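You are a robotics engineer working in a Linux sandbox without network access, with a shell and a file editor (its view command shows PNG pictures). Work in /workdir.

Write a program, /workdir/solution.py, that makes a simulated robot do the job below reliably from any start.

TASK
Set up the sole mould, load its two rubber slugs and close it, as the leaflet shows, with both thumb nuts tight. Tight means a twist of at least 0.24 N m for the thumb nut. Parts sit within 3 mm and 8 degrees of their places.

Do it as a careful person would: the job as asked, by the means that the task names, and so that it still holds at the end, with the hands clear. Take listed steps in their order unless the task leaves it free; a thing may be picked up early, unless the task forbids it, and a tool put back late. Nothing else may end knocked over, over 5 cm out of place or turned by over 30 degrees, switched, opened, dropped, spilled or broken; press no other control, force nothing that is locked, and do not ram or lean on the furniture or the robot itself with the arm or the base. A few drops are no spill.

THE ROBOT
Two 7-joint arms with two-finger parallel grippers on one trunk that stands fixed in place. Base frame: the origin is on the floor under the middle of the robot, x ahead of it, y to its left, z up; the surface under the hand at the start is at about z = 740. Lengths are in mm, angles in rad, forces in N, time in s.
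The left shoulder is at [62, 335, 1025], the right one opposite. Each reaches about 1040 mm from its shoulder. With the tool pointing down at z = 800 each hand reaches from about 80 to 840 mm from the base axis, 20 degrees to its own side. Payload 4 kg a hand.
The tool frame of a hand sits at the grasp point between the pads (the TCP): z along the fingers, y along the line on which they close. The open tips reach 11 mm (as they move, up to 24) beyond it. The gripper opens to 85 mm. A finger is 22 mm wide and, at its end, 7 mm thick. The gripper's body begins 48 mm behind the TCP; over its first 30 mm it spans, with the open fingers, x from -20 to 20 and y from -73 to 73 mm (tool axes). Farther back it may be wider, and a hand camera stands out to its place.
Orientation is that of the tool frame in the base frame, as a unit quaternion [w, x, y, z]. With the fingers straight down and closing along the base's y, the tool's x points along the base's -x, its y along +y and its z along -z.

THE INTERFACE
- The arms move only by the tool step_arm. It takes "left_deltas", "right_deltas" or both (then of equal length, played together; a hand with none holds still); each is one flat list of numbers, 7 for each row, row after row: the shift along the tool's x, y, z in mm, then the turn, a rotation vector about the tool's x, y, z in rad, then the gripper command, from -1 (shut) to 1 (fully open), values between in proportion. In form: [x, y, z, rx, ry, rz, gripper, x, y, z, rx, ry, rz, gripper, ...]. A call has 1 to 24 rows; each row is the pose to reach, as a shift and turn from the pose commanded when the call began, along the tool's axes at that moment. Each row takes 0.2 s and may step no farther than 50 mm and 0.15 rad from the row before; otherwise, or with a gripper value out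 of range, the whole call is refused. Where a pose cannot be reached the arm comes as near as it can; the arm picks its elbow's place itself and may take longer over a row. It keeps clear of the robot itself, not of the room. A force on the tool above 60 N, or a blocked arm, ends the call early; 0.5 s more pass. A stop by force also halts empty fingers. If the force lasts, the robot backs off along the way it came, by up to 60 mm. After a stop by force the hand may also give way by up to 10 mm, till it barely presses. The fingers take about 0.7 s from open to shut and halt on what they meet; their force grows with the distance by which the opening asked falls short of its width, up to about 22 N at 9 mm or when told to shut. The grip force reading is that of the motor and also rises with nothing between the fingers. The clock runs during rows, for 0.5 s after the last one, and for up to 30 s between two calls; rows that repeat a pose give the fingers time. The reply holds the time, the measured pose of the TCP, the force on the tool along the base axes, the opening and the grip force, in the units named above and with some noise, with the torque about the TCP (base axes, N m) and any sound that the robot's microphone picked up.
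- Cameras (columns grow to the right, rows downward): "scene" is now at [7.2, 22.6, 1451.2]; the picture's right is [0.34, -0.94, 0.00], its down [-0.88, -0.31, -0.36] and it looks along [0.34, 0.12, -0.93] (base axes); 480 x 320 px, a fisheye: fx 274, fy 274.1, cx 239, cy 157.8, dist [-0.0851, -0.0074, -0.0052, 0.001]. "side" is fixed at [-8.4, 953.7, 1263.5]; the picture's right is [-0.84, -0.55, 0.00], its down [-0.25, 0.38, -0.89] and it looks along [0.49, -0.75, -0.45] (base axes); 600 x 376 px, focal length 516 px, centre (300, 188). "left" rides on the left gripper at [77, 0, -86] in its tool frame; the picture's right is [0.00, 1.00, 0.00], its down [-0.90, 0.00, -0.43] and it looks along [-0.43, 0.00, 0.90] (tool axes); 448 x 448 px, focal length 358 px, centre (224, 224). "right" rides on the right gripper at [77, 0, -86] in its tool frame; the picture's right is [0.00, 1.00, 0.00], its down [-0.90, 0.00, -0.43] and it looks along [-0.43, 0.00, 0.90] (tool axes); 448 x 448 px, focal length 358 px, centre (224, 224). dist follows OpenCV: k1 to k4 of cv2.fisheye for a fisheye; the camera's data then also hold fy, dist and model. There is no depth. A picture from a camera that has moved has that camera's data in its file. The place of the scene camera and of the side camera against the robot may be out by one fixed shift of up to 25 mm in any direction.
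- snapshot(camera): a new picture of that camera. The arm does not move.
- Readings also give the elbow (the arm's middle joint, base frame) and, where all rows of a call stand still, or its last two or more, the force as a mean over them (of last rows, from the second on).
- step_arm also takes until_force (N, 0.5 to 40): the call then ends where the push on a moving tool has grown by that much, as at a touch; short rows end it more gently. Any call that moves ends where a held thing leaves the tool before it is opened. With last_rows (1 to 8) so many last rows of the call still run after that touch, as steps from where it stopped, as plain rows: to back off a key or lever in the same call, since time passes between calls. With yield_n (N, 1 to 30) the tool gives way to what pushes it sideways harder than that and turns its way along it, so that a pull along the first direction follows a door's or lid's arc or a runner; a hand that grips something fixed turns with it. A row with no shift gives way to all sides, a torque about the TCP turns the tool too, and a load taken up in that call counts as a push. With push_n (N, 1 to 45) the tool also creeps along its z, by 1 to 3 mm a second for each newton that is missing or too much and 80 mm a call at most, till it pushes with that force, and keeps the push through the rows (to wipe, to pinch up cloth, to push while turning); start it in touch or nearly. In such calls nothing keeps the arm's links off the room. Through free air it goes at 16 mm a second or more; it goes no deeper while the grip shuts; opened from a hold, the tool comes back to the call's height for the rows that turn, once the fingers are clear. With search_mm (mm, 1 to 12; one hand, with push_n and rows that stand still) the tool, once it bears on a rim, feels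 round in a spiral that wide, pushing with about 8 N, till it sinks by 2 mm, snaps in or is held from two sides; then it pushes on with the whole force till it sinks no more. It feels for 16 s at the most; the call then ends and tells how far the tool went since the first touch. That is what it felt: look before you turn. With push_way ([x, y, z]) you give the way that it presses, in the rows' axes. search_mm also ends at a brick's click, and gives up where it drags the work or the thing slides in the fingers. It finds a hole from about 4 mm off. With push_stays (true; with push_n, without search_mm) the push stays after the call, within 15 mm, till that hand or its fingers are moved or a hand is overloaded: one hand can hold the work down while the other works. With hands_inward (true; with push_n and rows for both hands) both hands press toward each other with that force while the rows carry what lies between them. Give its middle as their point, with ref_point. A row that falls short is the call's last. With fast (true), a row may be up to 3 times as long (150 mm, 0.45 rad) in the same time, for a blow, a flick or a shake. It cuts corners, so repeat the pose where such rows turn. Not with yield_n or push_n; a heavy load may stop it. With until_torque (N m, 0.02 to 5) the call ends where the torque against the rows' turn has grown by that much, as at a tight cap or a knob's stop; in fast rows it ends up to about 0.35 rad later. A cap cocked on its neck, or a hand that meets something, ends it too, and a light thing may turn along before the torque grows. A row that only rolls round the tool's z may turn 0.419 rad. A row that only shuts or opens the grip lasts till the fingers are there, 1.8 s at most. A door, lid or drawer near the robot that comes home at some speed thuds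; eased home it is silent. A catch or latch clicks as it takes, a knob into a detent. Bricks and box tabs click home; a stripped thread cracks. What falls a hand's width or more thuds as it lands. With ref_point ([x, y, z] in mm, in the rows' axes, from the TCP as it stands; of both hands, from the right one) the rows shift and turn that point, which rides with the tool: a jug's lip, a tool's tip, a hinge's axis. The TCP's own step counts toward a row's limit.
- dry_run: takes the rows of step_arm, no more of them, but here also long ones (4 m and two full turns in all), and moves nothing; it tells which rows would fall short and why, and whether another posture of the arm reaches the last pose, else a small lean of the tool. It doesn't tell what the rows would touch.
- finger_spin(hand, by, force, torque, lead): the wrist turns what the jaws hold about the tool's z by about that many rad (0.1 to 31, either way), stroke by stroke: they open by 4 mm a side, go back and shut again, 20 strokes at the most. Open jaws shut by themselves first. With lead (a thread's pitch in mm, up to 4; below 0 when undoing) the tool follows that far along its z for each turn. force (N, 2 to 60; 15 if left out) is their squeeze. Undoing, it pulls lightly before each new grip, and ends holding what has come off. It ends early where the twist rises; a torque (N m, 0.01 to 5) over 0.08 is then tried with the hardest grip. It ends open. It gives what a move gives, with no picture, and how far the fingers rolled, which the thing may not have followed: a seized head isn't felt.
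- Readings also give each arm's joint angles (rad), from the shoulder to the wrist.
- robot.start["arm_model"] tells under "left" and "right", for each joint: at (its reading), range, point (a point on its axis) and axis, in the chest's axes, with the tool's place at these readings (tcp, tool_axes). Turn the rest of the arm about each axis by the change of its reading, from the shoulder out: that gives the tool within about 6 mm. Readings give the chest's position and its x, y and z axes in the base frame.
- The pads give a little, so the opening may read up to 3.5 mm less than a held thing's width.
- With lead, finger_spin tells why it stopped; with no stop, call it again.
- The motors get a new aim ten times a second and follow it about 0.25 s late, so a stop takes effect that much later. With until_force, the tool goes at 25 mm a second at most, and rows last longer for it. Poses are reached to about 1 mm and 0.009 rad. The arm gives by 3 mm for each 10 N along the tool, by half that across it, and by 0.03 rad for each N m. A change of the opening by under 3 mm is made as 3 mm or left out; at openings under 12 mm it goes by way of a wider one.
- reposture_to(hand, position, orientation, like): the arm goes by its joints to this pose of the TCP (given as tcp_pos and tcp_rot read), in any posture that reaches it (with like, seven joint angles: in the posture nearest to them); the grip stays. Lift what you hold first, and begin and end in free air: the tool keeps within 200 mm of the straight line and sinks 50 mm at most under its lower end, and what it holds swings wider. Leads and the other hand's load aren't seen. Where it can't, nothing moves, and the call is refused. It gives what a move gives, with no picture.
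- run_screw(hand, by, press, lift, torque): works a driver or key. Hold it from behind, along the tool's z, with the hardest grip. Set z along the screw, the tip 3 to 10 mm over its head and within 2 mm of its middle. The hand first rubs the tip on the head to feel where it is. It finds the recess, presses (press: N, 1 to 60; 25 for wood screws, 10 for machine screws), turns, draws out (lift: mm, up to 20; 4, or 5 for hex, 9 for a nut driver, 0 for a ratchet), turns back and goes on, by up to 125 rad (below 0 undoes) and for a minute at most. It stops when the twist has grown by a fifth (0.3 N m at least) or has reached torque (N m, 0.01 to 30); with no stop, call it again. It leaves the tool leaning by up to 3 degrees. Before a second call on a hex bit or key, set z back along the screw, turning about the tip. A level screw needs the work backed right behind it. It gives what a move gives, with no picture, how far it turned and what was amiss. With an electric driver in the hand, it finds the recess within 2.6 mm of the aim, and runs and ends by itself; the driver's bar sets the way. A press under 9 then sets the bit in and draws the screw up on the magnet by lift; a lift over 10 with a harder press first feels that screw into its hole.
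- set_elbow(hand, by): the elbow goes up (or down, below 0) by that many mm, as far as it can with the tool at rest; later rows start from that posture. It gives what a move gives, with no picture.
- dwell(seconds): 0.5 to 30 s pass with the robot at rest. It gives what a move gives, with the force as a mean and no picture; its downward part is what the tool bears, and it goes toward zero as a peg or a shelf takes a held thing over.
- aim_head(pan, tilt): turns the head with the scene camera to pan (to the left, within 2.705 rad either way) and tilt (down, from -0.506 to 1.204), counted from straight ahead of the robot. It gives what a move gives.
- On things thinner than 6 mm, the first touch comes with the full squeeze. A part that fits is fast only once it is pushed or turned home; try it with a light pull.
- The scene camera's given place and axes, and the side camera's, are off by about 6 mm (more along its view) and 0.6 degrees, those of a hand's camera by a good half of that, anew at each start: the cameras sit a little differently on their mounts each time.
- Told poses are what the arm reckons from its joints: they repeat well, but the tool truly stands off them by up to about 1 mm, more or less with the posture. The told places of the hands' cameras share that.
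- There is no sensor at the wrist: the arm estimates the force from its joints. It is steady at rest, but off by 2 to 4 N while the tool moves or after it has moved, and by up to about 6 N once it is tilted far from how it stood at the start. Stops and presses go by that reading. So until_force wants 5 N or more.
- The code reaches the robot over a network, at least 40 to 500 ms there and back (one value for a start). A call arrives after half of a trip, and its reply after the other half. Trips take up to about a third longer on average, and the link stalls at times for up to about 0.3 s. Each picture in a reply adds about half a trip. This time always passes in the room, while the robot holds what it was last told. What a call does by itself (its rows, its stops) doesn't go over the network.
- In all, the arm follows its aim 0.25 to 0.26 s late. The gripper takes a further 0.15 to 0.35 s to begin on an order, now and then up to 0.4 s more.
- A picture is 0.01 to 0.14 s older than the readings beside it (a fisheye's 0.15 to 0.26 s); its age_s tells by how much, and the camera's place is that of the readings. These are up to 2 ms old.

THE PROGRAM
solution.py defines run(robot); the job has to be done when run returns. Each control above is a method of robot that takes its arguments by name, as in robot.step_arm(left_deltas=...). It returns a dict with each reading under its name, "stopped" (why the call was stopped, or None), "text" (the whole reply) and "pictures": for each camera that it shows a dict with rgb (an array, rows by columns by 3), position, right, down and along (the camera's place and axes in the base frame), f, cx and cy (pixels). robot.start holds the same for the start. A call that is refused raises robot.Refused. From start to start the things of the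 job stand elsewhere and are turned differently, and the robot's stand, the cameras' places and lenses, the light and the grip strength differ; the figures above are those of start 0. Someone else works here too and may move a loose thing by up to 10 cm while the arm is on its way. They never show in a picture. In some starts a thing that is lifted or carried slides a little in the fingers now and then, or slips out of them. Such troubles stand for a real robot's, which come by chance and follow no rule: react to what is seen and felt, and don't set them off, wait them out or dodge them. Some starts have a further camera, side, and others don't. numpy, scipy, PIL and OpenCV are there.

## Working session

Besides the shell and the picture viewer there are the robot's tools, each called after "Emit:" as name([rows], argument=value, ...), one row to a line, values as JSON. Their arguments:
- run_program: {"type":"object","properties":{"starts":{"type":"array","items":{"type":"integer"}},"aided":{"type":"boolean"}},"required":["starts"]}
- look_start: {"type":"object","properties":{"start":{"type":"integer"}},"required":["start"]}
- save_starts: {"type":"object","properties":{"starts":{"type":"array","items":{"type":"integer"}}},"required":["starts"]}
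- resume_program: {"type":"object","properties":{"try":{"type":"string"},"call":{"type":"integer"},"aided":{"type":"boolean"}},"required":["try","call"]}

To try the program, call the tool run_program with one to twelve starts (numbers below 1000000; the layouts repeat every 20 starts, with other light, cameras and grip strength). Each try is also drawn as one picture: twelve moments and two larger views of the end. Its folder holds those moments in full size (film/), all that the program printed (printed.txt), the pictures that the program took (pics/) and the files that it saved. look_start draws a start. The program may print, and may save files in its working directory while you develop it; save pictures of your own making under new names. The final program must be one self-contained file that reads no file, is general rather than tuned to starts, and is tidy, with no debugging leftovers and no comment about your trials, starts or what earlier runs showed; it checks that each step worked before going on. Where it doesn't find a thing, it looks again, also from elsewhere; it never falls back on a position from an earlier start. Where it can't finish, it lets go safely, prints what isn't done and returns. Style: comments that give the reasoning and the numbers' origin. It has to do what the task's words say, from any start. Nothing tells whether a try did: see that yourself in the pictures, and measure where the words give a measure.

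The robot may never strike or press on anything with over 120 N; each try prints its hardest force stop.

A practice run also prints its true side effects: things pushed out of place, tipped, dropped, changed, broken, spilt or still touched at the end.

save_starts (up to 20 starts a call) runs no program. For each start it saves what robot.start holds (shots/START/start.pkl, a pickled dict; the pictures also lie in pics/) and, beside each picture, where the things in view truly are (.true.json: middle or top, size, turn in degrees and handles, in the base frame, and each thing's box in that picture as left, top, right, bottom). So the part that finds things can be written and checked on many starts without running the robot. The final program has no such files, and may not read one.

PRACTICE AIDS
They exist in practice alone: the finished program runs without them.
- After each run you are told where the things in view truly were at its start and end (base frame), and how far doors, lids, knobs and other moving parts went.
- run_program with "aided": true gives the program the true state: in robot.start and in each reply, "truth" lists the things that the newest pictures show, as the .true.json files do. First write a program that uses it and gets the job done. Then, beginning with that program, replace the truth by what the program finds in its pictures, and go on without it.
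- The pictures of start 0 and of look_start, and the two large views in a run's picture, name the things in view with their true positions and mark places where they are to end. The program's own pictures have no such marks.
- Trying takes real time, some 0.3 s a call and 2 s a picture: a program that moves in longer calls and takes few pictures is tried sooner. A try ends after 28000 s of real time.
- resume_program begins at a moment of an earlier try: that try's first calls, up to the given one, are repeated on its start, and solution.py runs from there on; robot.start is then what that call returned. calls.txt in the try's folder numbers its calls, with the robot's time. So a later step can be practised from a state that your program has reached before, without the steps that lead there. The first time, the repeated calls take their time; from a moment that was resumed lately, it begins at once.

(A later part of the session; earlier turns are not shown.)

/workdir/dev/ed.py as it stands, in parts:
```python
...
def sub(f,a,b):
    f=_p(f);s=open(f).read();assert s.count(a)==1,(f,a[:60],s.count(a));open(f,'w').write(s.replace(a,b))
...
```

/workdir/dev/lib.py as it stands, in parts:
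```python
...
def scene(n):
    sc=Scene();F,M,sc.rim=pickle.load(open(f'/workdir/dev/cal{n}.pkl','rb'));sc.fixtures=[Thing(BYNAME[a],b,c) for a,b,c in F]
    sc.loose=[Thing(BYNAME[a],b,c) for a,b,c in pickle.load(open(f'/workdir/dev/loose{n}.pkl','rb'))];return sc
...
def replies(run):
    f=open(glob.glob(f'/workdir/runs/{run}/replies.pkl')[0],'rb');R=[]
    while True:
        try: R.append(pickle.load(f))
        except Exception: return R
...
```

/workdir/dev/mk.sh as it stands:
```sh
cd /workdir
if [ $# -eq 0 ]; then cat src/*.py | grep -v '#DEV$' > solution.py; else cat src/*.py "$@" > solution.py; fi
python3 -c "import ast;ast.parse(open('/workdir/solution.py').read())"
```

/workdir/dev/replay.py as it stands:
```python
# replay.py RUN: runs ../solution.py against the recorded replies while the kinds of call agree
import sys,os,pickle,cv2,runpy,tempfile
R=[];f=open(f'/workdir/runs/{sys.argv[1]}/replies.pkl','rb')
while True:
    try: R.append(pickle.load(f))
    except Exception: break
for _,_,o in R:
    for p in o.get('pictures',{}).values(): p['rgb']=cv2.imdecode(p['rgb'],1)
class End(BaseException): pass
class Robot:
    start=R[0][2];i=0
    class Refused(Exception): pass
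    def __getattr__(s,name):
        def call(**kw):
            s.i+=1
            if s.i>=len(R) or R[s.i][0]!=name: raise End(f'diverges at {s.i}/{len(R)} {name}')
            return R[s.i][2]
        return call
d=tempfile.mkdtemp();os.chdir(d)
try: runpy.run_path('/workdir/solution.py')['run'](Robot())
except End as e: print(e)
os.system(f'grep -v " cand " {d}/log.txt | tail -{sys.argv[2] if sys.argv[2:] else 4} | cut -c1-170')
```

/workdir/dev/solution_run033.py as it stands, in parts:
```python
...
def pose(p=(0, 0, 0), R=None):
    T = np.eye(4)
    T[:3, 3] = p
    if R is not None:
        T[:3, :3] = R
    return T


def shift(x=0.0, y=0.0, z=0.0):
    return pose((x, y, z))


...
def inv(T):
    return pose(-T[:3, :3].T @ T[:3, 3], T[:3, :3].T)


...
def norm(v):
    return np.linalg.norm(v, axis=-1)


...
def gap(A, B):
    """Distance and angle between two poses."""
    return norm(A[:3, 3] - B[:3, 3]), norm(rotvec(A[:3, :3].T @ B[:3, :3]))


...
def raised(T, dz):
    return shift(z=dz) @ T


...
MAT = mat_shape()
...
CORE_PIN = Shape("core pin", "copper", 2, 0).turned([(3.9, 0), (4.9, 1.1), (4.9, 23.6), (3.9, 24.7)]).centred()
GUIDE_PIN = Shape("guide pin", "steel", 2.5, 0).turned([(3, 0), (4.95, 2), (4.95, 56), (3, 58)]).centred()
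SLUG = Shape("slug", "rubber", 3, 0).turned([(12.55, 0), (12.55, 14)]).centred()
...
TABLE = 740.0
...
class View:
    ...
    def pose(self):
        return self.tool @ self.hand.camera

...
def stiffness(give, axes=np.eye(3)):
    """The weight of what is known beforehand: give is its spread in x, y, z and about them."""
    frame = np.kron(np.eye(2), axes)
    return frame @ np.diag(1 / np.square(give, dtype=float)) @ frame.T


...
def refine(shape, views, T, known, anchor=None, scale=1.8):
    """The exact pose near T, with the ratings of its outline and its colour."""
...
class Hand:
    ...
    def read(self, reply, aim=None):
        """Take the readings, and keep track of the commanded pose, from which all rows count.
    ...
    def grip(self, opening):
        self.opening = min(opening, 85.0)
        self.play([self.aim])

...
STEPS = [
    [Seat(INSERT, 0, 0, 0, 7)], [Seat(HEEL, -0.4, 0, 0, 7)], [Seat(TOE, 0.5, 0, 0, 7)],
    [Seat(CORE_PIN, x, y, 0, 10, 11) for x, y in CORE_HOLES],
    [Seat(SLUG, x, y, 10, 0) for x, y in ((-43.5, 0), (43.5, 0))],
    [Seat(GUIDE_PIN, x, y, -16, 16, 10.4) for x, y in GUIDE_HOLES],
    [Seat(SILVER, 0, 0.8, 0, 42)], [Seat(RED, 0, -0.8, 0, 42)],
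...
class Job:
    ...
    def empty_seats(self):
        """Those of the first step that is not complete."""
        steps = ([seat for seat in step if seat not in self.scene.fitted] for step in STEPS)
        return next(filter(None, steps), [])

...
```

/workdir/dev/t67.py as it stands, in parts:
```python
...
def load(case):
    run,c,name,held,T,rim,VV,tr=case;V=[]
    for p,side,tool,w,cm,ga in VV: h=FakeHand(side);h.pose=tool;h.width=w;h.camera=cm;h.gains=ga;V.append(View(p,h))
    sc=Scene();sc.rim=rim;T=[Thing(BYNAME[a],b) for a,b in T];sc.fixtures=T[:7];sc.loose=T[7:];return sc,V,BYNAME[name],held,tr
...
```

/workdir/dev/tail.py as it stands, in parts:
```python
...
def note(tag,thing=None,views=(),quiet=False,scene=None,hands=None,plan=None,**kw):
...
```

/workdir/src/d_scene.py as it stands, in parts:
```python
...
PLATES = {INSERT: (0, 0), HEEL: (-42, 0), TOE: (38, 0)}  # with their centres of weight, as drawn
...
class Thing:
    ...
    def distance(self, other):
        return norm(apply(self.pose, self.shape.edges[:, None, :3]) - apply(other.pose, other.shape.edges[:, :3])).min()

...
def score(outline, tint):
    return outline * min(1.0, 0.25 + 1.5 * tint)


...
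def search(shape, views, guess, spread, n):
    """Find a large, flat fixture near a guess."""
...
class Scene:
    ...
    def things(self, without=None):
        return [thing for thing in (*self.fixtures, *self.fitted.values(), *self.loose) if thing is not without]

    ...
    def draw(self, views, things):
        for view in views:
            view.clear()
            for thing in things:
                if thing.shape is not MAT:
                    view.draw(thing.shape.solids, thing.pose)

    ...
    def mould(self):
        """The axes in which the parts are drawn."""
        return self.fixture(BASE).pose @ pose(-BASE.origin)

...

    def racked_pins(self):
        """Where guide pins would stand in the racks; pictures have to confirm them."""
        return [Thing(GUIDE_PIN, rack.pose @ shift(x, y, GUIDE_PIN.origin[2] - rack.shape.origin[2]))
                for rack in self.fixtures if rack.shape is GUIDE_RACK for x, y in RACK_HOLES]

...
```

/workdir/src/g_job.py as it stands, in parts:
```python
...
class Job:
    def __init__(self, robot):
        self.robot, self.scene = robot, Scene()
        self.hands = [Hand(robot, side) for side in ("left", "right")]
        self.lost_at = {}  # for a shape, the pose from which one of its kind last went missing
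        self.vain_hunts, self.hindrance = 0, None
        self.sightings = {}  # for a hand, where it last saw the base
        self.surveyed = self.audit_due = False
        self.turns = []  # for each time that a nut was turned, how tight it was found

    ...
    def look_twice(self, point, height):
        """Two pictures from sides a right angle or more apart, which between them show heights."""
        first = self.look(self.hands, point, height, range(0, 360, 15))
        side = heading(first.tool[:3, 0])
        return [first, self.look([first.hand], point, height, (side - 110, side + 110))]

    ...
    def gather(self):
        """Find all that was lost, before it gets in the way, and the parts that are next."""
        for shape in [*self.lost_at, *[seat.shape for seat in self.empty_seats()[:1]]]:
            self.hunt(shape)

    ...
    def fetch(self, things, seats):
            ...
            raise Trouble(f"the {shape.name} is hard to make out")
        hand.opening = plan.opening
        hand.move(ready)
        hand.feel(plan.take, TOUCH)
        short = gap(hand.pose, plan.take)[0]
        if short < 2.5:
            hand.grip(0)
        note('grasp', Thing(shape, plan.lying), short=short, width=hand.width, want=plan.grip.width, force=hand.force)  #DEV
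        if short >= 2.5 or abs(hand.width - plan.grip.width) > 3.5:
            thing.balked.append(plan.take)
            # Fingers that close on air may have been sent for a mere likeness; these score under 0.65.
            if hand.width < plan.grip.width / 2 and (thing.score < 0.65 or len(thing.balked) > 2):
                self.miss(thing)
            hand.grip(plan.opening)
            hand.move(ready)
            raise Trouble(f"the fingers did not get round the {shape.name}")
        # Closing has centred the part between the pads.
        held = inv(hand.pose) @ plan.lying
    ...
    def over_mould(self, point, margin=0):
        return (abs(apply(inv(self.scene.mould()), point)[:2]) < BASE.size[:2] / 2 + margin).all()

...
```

```bash
cd /workdir && python3 - <<'E'
exec(open('dev/ed.py').read())
sub('src/d_scene.py','''    def racked_pins(self):
''','''    def follow_mat(self, mat, views):
        """A mat lies loose too, and takes along all that is on it. Where it is not, it scores under 0.45."""
        self.draw(views, self.things())
        stayed = score(*refine(MAT, views, mat.pose, stiffness((1, 1, 0.05, 0.02, 0.02, 0.3)), scale=3)[1:])
        found = search(MAT, views, mat.pose, 15, 50)
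        note('mat', found, views=views, stayed=stayed, moved=gap(found.pose, mat.pose))  #DEV
        if found.score > max(stayed, 0.45) + 0.15:
            move = found.pose @ inv(mat.pose)
            for thing in [mat, *filter(mat.bears, self.things(mat))]:
                thing.pose = move @ thing.pose

    def racked_pins(self):
''')
sub('src/g_job.py','''        self.vain_hunts, self.hindrance = 0, None
''','''        self.vain_hunts, self.hindrance = 0, None
        self.jostled = []  # mats that the fingers may have pushed
''')
sub('src/g_job.py','''        """Find all that was lost, before it gets in the way, and the parts that are next."""
''','''        """Find all that was pushed or lost, before it gets in the way, and the parts that are next."""
        while self.jostled:
            mat = self.jostled.pop()
            self.scene.follow_mat(mat, self.look_twice(mat.place, 330))
''')
sub('src/g_job.py','''        if short >= 2.5 or abs(hand.width - plan.grip.width) > 3.5:
            thing.balked''','''        balked = short >= 2.5 or abs(hand.width - plan.grip.width) > 3.5
        if balked or thing.cornered:
            self.jostled = [mat for mat in scene.fixtures if mat.shape is MAT and mat.distance(thing) < 30]
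        if balked:
            thing.balked''')
E
cat > dev/mode_mid.py <<'E'
# resume in the middle of 033_start1029: books by hand what is fitted by then
_survey=_Job.survey
def survey(s):
    _survey(s);sc=s.scene
    sc.loose=[t for t in sc.loose if not s.over_mould(t.place) and t.shape not in(GUIDE_PIN,CORE_PIN,SLUG,*PLATES)]
    for step in STEPS:
        for seat in step:
            T=sc.mould()@seat.pose
            if seat.shape in(CORE_PIN,SLUG,*PLATES) or (seat.shape is GUIDE_PIN and norm(T[:2,3]-(450,294))>20): sc.fitted[seat]=Thing(seat.shape,T)
    s.lost_at[GUIDE_PIN]=shift(551,81,800);note('INJECT',fitted=len(sc.fitted),loose=[t.shape.name for t in sc.loose])
_Job.survey=survey
E
sed -n 478,490p runs/033_start1029/calls.txt; sh dev/mk.sh dev/tail.py; python3 dev/unused.py; python3 dev/replay.py 030_start1014 3; sh dev/mk.sh dev/tail.py dev/mode_mid.py
```

```text
478 1027.0 s step_arm
479 1028.0 s step_arm
480 1033.4 s step_arm
481 1034.4 s step_arm
482 1035.3 s step_arm
483 1036.9 s step_arm
484 1037.0 s snapshot
485 1043.3 s step_arm
486 1043.4 s snapshot
487 1044.8 s step_arm
488 1048.6 s step_arm
489 1049.8 s step_arm
490 1051.2 s step_arm
unused arg note hands
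unused local run NOTES
undefined []
580 1229s mould base s0.79 n=95 off=[-0.61 1.3 -0.13 0.06]
580 1229s seated thumb nut s0.75 off=[0.76 0.35 -0.17] turn=[0.56 -0.05 -0.07] ratings=[0.75 0.99]
581 1241s END real=110.9 cpu=109.4
the thumb nut left the fingers; trying again
the thumb nut left the fingers; trying again
no grip is free on the thumb nut; trying again
diverges at 582/646 step_arm
```

Emit:
resume_program(try="033_start1029", call=486)

```text
start 1029: the program crashed; ended at 1043 s after 0 calls; force stops 0; side effects: none; picture: runs/034_start1029/film.png
truly, at the start (base frame, mm): guide pin middle [575.0, 26.0, 778.0], turned -90.0 degrees; guide pin middle [575.0, -38.0, 778.0], turned -90.0 degrees; guide pin middle [575.0, -102.0, 778.0], turned -90.0 degrees; guide pin middle [575.0, -166.0, 778.0], turned -90.0 degrees; core pin middle [599.0, 188.0, 752.0], turned -9.0 degrees; core pin middle [569.0, 78.0, 745.0], turned 0.0 degrees; core pin middle [520.0, -102.0, 761.0], turned -90.0 degrees; core pin middle [520.0, -166.0, 761.0], turned -90.0 degrees; heel tread plate middle [312.0, 64.0, 754.0], turned -114.0 degrees; size insert middle [461.0, -89.0, 754.0], turned -76.0 degrees; toe tread plate middle [448.0, -153.0, 754.0], turned -90.0 degrees; rubber slug middle [625.0, 128.0, 747.0], turned 83.0 degrees; rubber slug middle [354.0, 157.0, 747.0], turned 171.0 degrees; red cavity half middle [324.0, 413.0, 762.0], turned 81.0 degrees; silver cavity half middle [425.0, 510.0, 762.0], turned -90.0 degrees; mould lid middle [536.0, 591.0, 777.0], turned -80.0 degrees
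truly, at the end (base frame, mm): guide pin middle [450.0, 146.0, 777.0], turned -110.0 degrees; guide pin middle [550.0, 68.0, 745.0], turned 180.0 degrees; guide pin middle [530.0, 146.0, 777.0], turned -100.0 degrees; guide pin middle [530.0, 294.0, 777.0], turned -99.0 degrees; core pin middle [491.0, 242.0, 776.0], turned -15.0 degrees; core pin middle [491.0, 286.0, 776.0], turned 54.0 degrees; core pin middle [490.0, 200.0, 776.0], turned -89.0 degrees; core pin middle [495.0, 156.0, 776.0], turned -80.0 degrees; heel tread plate middle [490.0, 265.0, 769.0], turned -90.0 degrees; size insert middle [489.0, 220.0, 769.0], turned -90.0 degrees; toe tread plate middle [490.0, 175.0, 769.0], turned -90.0 degrees; rubber slug middle [490.0, 264.0, 781.0], turned 126.0 degrees; rubber slug middle [491.0, 177.0, 781.0], turned 169.0 degrees; red cavity half middle [324.0, 413.0, 762.0], turned 81.0 degrees; silver cavity half middle [425.0, 510.0, 762.0], turned -90.0 degrees; mould lid middle [536.0, 591.0, 777.0], turned -80.0 degrees
CRASH
Traceback (most recent call last):
  File "solution.py", line 2356, in run
    finally: note('END',real=time.time()-t,cpu=time.process_time()-c)
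             ~~~~^^^^^^^^^^^^^^^^^^^^^^^^^^^^^^^^^^^^^^^^^^^^^^^^^^^^
  File "solution.py", line 2345, in note
    sc=JOB.scene
       ^^^
NameError: name 'JOB' is not defined. Did you mean: 'Job'?
```

```bash
cd /workdir; cat runs/034_start1029/log.txt | tail -8 | cut -c1-160; grep snapshot runs/033_start1029/calls.txt | awk '{print $1}' > /tmp/a; ls runs/033_start1029/pics | grep png | sed 's/_.*//' | sort -n | uniq > /tmp/b; wc -l /tmp/a /tmp/b; awk '$1>395 && $1<560' /tmp/a | tr '\n' ' '; echo; awk '$1>395 && $1<560' /tmp/b | tr '\n' ' '; echo; head -12 /tmp/a | tr '\n' ' '; head -12 /tmp/b | tr '\n' ' '; ls runs/034_start1029 runs/034_start1029/pics; grep -n "^class Hand" -A 32 src/e_hand.py | cut -d- -f2- | cut -c1-130
```

```text
  File "solution.py", line 1785, in __init__
    self.hands = [Hand(robot, side) for side in ("left", "right")]
                  ~~~~^^^^^^^^^^^^^
  File "solution.py", line 1292, in __init__
    picture = robot.start["pictures"][side]
              ~~~~~~~~~~~~~~~~~~~~~~~^^^^^^
KeyError: 'left'
0 0s END real=0 cpu=0
 313 /tmp/a
 314 /tmp/b
 627 total
396 402 409 413 415 423 429 434 436 439 441 443 445 455 457 459 461 464 466 468 470 472 474 484 486 496 498 505 508 517 521 526 529 538 540 544 548 550 552 557 
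398 404 415 420 428 431 433 436 438 440 442 444 450 458 462 464 472 478 484 486 489 491 493 495 506 508 510 512 516 518 520 522 524 526 536 539 549 551 558 
9 11 14 17 19 21 23 25 27 32 34 39 000 013 015 019 023 025 028 030 033 035 042 044 runs/034_start1029:
calls.txt
film
film.png
log.txt
notes.pkl
pics
printed.txt
replies.pkl
solution.py

runs/034_start1029/pics:
540_right.json
540_right.png
69:class Hand:
    def __init__(self, robot, side):
        self.robot, self.side = robot, side
        self.sign = sign = 1 if side == "left" else -1
        self.shoulder = np.add(robot.start["chest position"], (62, 335 * sign, 0))
        self.park = pose((300, 580 * sign, 1020)) @ turn(z=-90) @ DOWN  # beyond the other hand's reach
        self.barred = []  # poses at which the arm has stuck
        self.opening = 85.0
        self.load, self.span = None, 0.0  # the thing in the fingers, with its pose in tool axes, and its width
        self.read(robot.start)
        # A picture's told place strays from the told tool by up to 1.6 mm, so the camera is reckoned from the tool.
        picture = robot.start["pictures"][side]
        axes = Rotation.from_matrix(np.transpose([picture[axis] for axis in ("right", "down", "along")]))
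        self.told_camera = self.camera = inv(self.pose) @ pose(picture["position"], axes.as_matrix())
        self.gains, self.pads = np.ones(3, np.float32), None

    def read(self, reply, aim=None):
        """Take the readings, and keep track of the commanded pose, from which all rows count.

        After an early end it is only known to be near the measured one. Joint
        friction scatters single readings by 0.5 mm, so later ones are averaged in.
        """
        def reading(name):
            return np.array(reply[f"{self.side}_{name}"], float)

        self.pose = pose(reading("tcp_pos"), Rotation.from_quat(np.roll(reading("tcp_rot"), -1)).as_matrix())
        self.width, self.elbow, self.joints = float(reading("gripper_width")), reading("elbow"), reading("joint angles")
        self.force = reading("contact_force")  #DEV
        self.readings = 0 if aim is None else self.readings + 1
        self.aim = self.pose if aim is None else blend(aim, self.pose, max(1 / self.readings, 0.2))

    def posture(self, poses):
        """With the elbow up: its place, the wrist's distance, and the angles of the last three joints."""
```

```bash
cd /workdir && tail -n +2 /tmp/b | paste - /tmp/a | awk '$1>=478 && $1<=496' | tr '\n' ';'; cat >> dev/mode_mid.py <<'E'
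_run2=run
class Fresh:
    def __init__(s,r):
        s.r=r;a=r.snapshot(camera='left');b=r.snapshot(camera='right')
        s.start={'chest position':[-0.1,0,1024.9],**r.start,**a,**b,'pictures':{**a['pictures'],**b['pictures']}}
    def __getattr__(s,n): return getattr(s.r,n)
def run(robot): _run2(Fresh(robot))
E
sh dev/mk.sh dev/tail.py dev/mode_mid.py; python3 - <<'E'
import pickle
n,k,o=pickle.load(open('/workdir/runs/034_start1029/replies.pkl','rb'));print([k for k in o],o.get('chest position'))
E
```

```text
478	429;484	434;486	436;489	439;491	441;493	443;495	445;['stopped', 'text', 'time_s', 'left_tcp_pos', 'left_tcp_rot', 'left_contact_force', 'left_wrist_torque', 'left_gripper_width', 'left_gripper_force', 'left_joint angles', 'left_elbow', 'right_tcp_pos', 'right_tcp_rot', 'right_contact_force', 'right_wrist_torque', 'right_gripper_width', 'right_gripper_force', 'right_joint angles', 'right_elbow', 'chest position', 'chest axes', 'head pan, tilt', 'taken', 'pictures', 'arm_model'] [0.2, -0.1, 1024.6]
```

Emit:
resume_program(try="033_start1029", call=436)

```text
start 1029: the program ran to its end; ended at 2071 s after 384 calls; force stops 0; side effects: none; picture: runs/035_start1029/film.png
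truly, at the start (base frame, mm): guide pin middle [575.0, 26.0, 778.0], turned -90.0 degrees; guide pin middle [575.0, -38.0, 778.0], turned -90.0 degrees; guide pin middle [575.0, -102.0, 778.0], turned -90.0 degrees; guide pin middle [575.0, -166.0, 778.0], turned -90.0 degrees; core pin middle [599.0, 188.0, 752.0], turned -9.0 degrees; core pin middle [569.0, 78.0, 745.0], turned 0.0 degrees; core pin middle [520.0, -102.0, 761.0], turned -90.0 degrees; core pin middle [520.0, -166.0, 761.0], turned -90.0 degrees; heel tread plate middle [312.0, 64.0, 754.0], turned -114.0 degrees; size insert middle [461.0, -89.0, 754.0], turned -76.0 degrees; toe tread plate middle [448.0, -153.0, 754.0], turned -90.0 degrees; rubber slug middle [625.0, 128.0, 747.0], turned 83.0 degrees; rubber slug middle [354.0, 157.0, 747.0], turned 171.0 degrees; red cavity half middle [324.0, 413.0, 762.0], turned 81.0 degrees; silver cavity half middle [425.0, 510.0, 762.0], turned -90.0 degrees; mould lid middle [536.0, 591.0, 777.0], turned -80.0 degrees
truly, at the end (base frame, mm): guide pin middle [450.0, 147.0, 777.0], turned -108.0 degrees; guide pin middle [450.0, 294.0, 777.0], turned 80.0 degrees; guide pin middle [530.0, 146.0, 777.0], turned -101.0 degrees; guide pin middle [530.0, 294.0, 777.0], turned -99.0 degrees; core pin middle [491.0, 242.0, 776.0], turned -15.0 degrees; core pin middle [491.0, 286.0, 776.0], turned 54.0 degrees; core pin middle [490.0, 200.0, 776.0], turned -89.0 degrees; core pin middle [495.0, 156.0, 776.0], turned -80.0 degrees; heel tread plate middle [490.0, 265.0, 769.0], turned -90.0 degrees; size insert middle [489.0, 220.0, 769.0], turned -90.0 degrees; toe tread plate middle [491.0, 175.0, 769.0], turned -90.0 degrees; rubber slug middle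 [490.0, 264.0, 781.0], turned 126.0 degrees; rubber slug middle [491.0, 177.0, 781.0], turned 169.0 degrees; red cavity half middle [463.0, 221.0, 777.0], turned -90.0 degrees; silver cavity half middle [517.0, 220.0, 777.0], turned -90.0 degrees; mould lid middle [490.0, 221.0, 812.0], turned -90.0 degrees
the fingers did not get round the guide pin; trying again
the silver half left the fingers; trying again
The mould is loaded and closed, and both thumb nuts are tight.
```

```bash
cd /workdir; grep -v " cand \| mould \| near \|seated [^g]" runs/035_start1029/log.txt | cut -c1-170 | head -34; grep "spin\|END" runs/035_start1029/log.txt | cut -c1-110 | tail -5
```

```text
66 1017s survey [490.3 220.8 764.0] 1 1 1 1 1 1 2 2 2 4 2 fix[0.81 0.79 0.74 0.72 0.89 1.0 0.82]
66 1017s INJECT fitted=12 loose=[silver half lid red half thumb nut thumb nut collar collar]
75 1069s measure guide pin s0.75 [550.9 83.2 745.0] t90 joint=0.75 moved=[-0.69 -0.07 0]
79 1082s measure guide pin s0.74 [551.5 83.3 745.0] t90 joint=0.74 moved=[0.63 0.16 0]
79 1082s plan left guide pin c13.3 p90 o16 RELAY[426.0 -98.0]
81 1089s measure guide pin s0.77 [551.5 83.3 745.0] t90 joint=0.77 moved=[0 0 0]
81 1089s plan left guide pin c13.3 p90 o16 RELAY[426.0 -98.0]
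83 1099s grasp guide pin s1.00 short=2.7 width=74.8 want=58.0 force=[0.5 0.5 5.0]
85 1102s TROUBLE text=the fingers did not get round the guide pin
90 1112s base base s0.80 moved=[0.53 0.08]
90 1112s unseen guide pin s0.21 ratings=[0.22 0.47]
95 1124s mat mat s0.88 stayed=0.86 moved=[3.0 0.21]
95 1124s seated guide pin s0.69 off=[0.32 0.31 0.05] turn=[0.91 -0.29 0.11] ratings=[0.69 0.98]
95 1124s seated guide pin s0.68 off=[1.1 -1.5 -0.26] turn=[-1.9 -0.77 0.1] ratings=[0.68 0.98]
95 1124s seated guide pin s0.69 off=[-0.28 -0.44 -0.35] turn=[0.19 0.41 0.11] ratings=[0.69 1]
97 1134s plan left guide pin c16.8 p90 o16 RELAY[444.0 28.0]
99 1139s measure guide pin s0.70 [550.7 83.4 745.0] t90 joint=0.7 moved=[-0.81 0.09 0]
99 1139s plan left guide pin c16.3 p90 o6 RELAY[444.0 28.0]
102 1151s grasp guide pin s1.00 short=0.83 width=56.4 want=58.0 force=[1.4 0.9 3.1]
105 1155s load guide pin s0.65 rated=[0.61 0.65] off=[0.12 -0.09 -0.04 -0.08 -0.11 1.9]
108 1161s down err=[0.21 -1.0 0.4] force=[-0.7 0.1 0.2] width=55.9
117 1181s plan right guide pin c7.6 p125 o16 seat[451.0 295.0]
119 1187s measure guide pin s0.67 [443.5 23.9 754.0] t90 joint=0.67 moved=[-0.75 -3.1 -0.34]
119 1187s plan right guide pin c6.9 p55 o16 seat[451.0 295.0]
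122 1195s grasp guide pin s1.00 short=0.29 width=10.0 want=9.9 force=[-0.2 1.7 0.9]
127 1206s load guide pin s0.88 rated=[0.88 0.87] off=[-1.0 0.05 -0.37 0.03 0.26 0.56]
127 1206s rim off=[-0.04 -0.45 -0] seen=0.26 fits=0.2
130 1212s down err=[0.33 0.81 0.96] force=[-0.7 -0.6 6.3] width=10.0
135 1217s seated guide pin s0.89 off=[0.35 0.35 0.16] turn=[0.2 -0.39 -0.17] ratings=[0.89 0.97]
142 1232s plan left silver half c1.9 p0 o16 seat[517.0 221.0]
145 1238s measure silver half s0.88 [425.1 510.8 762.9] t1 joint=0.88 moved=[0.68 0.23 0.9]
145 1238s plan left silver half c1.8 p0 o16 seat[517.0 221.0]
148 1245s grasp silver half s1.00 short=0.5 width=26.4 want=26.5 force=[-0.8 0.6 2.2]
150 1250s reply stopped=stopped in row 11 (left hand): the held thing left the tool; the commanded pose is now the measured one extra={}
358 1960s spin rolled=8.1 strokes=5 stopped=o the torque asked for sunk=1.3 xy=[-0.13 0.2] force=[1.2 -0.3 -0.
366 2016s spin rolled=7.9 strokes=5 stopped=o the torque asked for sunk=2.0 xy=[0.55 -0.1] force=[-0.1 -0.2 0.
372 2039s spin rolled=0.04 strokes=2 stopped=o the torque asked for sunk=-0.2 xy=[-0.53 0.1] force=[-0.2 -0.3 
378 2062s spin rolled=0.02 strokes=2 stopped=o the torque asked for sunk=0.2 xy=[0.85 -1.1] force=[0.5 -0.6 0.
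382 2071s END real=1342.2 cpu=92.3
```

```bash
cd /workdir && cat > dev/mode_mid2.py <<'E'
_survey2=_Job.survey
def survey(s):
    _survey2(s);sc=s.scene;mat=[t for t in sc.fixtures if t.shape is MAT][1]
    old=raised(sc.mould(),TABLE-sc.mould()[2,3])@shift(290,-40,0)@pose(MAT.origin);mv=old@inv(mat.pose);note('INJECT',mat=mat.place,gap=gap(old,mat.pose))
    for t in [mat,*filter(mat.bears,sc.things(mat))]: t.pose=mv@t.pose
_Job.survey=survey
STEPS[:]=STEPS[:[i for i,st in enumerate(STEPS) if st[0].shape is GUIDE_PIN][0]+1]
_Job.left_to_do=lambda s:s.empty_seats() and 'parts'
E
sh dev/mk.sh dev/tail.py dev/mode_mid.py dev/mode_mid2.py
```

```text
(no output)
```

Emit:
resume_program(try="033_start1029", call=486)

```text
start 1029: the program ran to its end; ended at 1376 s after 147 calls; force stops 0; side effects: none; picture: runs/036_start1029/film.png
truly, at the start (base frame, mm): guide pin middle [575.0, 26.0, 778.0], turned -90.0 degrees; guide pin middle [575.0, -38.0, 778.0], turned -90.0 degrees; guide pin middle [575.0, -102.0, 778.0], turned -90.0 degrees; guide pin middle [575.0, -166.0, 778.0], turned -90.0 degrees; core pin middle [599.0, 188.0, 752.0], turned -9.0 degrees; core pin middle [569.0, 78.0, 745.0], turned 0.0 degrees; core pin middle [520.0, -102.0, 761.0], turned -90.0 degrees; core pin middle [520.0, -166.0, 761.0], turned -90.0 degrees; heel tread plate middle [312.0, 64.0, 754.0], turned -114.0 degrees; size insert middle [461.0, -89.0, 754.0], turned -76.0 degrees; toe tread plate middle [448.0, -153.0, 754.0], turned -90.0 degrees; rubber slug middle [625.0, 128.0, 747.0], turned 83.0 degrees; rubber slug middle [354.0, 157.0, 747.0], turned 171.0 degrees; red cavity half middle [324.0, 413.0, 762.0], turned 81.0 degrees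; silver cavity half middle [425.0, 510.0, 762.0], turned -90.0 degrees; mould lid middle [536.0, 591.0, 777.0], turned -80.0 degrees
truly, at the end (base frame, mm): guide pin middle [450.0, 146.0, 777.0], turned -110.0 degrees; guide pin middle [450.0, 294.0, 777.0], turned 9.0 degrees; guide pin middle [530.0, 146.0, 777.0], turned -100.0 degrees; guide pin middle [530.0, 294.0, 777.0], turned -99.0 degrees; core pin middle [491.0, 242.0, 776.0], turned -15.0 degrees; core pin middle [490.0, 200.0, 776.0], turned -89.0 degrees; core pin middle [495.0, 156.0, 776.0], turned -80.0 degrees; heel tread plate middle [490.0, 265.0, 769.0], turned -90.0 degrees; size insert middle [489.0, 220.0, 769.0], turned -90.0 degrees; toe tread plate middle [490.0, 175.0, 769.0], turned -90.0 degrees; rubber slug middle [490.0, 264.0, 781.0], turned 126.0 degrees; rubber slug middle [491.0, 177.0, 781.0], turned 169.0 degrees; red cavity half middle [324.0, 413.0, 762.0], turned 81.0 degrees; silver cavity half middle [425.0, 510.0, 762.0], turned -90.0 degrees; mould lid middle [536.0, 591.0, 777.0], turned -80.0 degrees; clamp collar middle [365.0, -229.0, 750.0], turned 2.0 degrees
the fingers did not get round the guide pin; trying again
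The mould is loaded and closed, and both thumb nuts are tight.
```

```bash
cd /workdir; grep -v " cand \| mould \| near \|seated [^g]" runs/036_start1029/log.txt | cut -c1-170 | head -50
```

```text
73 1174s survey [490.4 220.8 764.0] 1 1 1 1 1 1 1 2 2 4 3 fix[0.82 0.77 0.73 0.73 0.89 1.0 0.87]
73 1174s INJECT fitted=12 loose=[silver half lid red half thumb nut collar collar]
73 1174s INJECT mat=[441.6 -89.1 744.5] gap=[21.8 3.5]
82 1227s measure guide pin s0.65 [553.6 69.4 752.7] t106 joint=0.65 moved=[0.82 -0.08 0]
91 1246s plan right guide pin c6.0 p35 o16 seat[450.0 295.0]
93 1252s measure guide pin s0.75 [552.8 69.0 752.7] t106 joint=0.75 moved=[-0.75 -0.38 0]
93 1252s plan right guide pin c5.2 p35 o16 seat[450.0 295.0]
96 1258s grasp guide pin s1.00 short=0.9 width=0 want=9.9 force=[1.8 -0.3 2.1]
98 1261s TROUBLE text=the fingers did not get round the guide pin
105 1280s base base s0.87 moved=[2.0 0.04]
105 1280s unseen guide pin s0.19 ratings=[0.22 0.41]
109 1290s mat mat s0.89 stayed=0.16 moved=[21.0 3.5]
109 1290s seated guide pin s0.78 off=[0.87 -0.55 0.39] turn=[-1.2 -1.4 -0.05] ratings=[0.78 0.9]
109 1290s seated guide pin s0.80 off=[0.79 0.21 -0.43] turn=[0.99 -0.6 -0.05] ratings=[0.8 0.97]
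109 1290s seated guide pin s0.79 off=[0.39 -0.56 -0.07] turn=[-0.42 0.14 -0.05] ratings=[0.79 1]
111 1297s plan right guide pin c6.8 p125 o16 seat[450.0 295.0]
113 1303s measure guide pin s0.87 [546.7 70.1 745.0] t90 joint=0.87 moved=[-6.1 1.1 -7.7]
113 1303s plan right guide pin c9.6 p55 o16 seat[450.0 295.0]
115 1307s measure guide pin s0.81 [546.7 69.4 745.0] t90 joint=0.81 moved=[-0.01 -0.69 0]
115 1307s plan right guide pin c9.7 p45 o16 seat[450.0 295.0]
119 1319s measure guide pin s0.76 [545.9 71.6 745.0] t90 joint=0.76 moved=[-0.73 2.2 0]
119 1319s plan right guide pin c9.4 p45 o16 seat[450.0 295.0]
122 1326s grasp guide pin s1.00 short=0.49 width=10.0 want=9.9 force=[2.0 -0.7 0.3]
128 1340s load guide pin s0.81 rated=[0.75 0.81] off=[-0.37 0.14 -0.56 -0.06 0.28 0.87]
128 1340s rim off=[0.26 0.15 0] seen=1.0 fits=0.97
131 1346s down err=[0.47 0.15 -0.33] force=[1.6 -2.1 4.0] width=10.0
136 1352s unseen guide pin s0.19 ratings=[0.75 0]
143 1368s seated guide pin s0.76 off=[0.52 -0.27 0.27] turn=[-0.73 -1.1 -0.09] ratings=[0.76 0.77]
145 1376s END real=245.3 cpu=48.1
```

```bash
cd /workdir; cat dev/mode_g.py; cat > dev/mode_h.py <<'E'
# plates, then guide pins, collars and nuts only (lid left out): many drops of the parts that roll or wedge
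ODDS={GUIDE_PIN:(.5,3),CORE_PIN:(.4,2),SLUG:(.3,1)}
STEPS[:]=STEPS[:[i for i,st in enumerate(STEPS) if st[0].shape is GUIDE_PIN][0]+1]
_Job.left_to_do=lambda s:s.empty_seats() and 'parts'
E
sh dev/mk.sh dev/tail.py dev/inject.py dev/mode_h.py
```

```text
ODDS={GUIDE_PIN:(.6,3),INSERT:(.5,1),HEEL:(.4,1),TOE:(.4,1)}
STEPS[:]=STEPS[:3]+[STEPS[5]]
_Job.left_to_do=lambda s:s.empty_seats() and 'parts'
```

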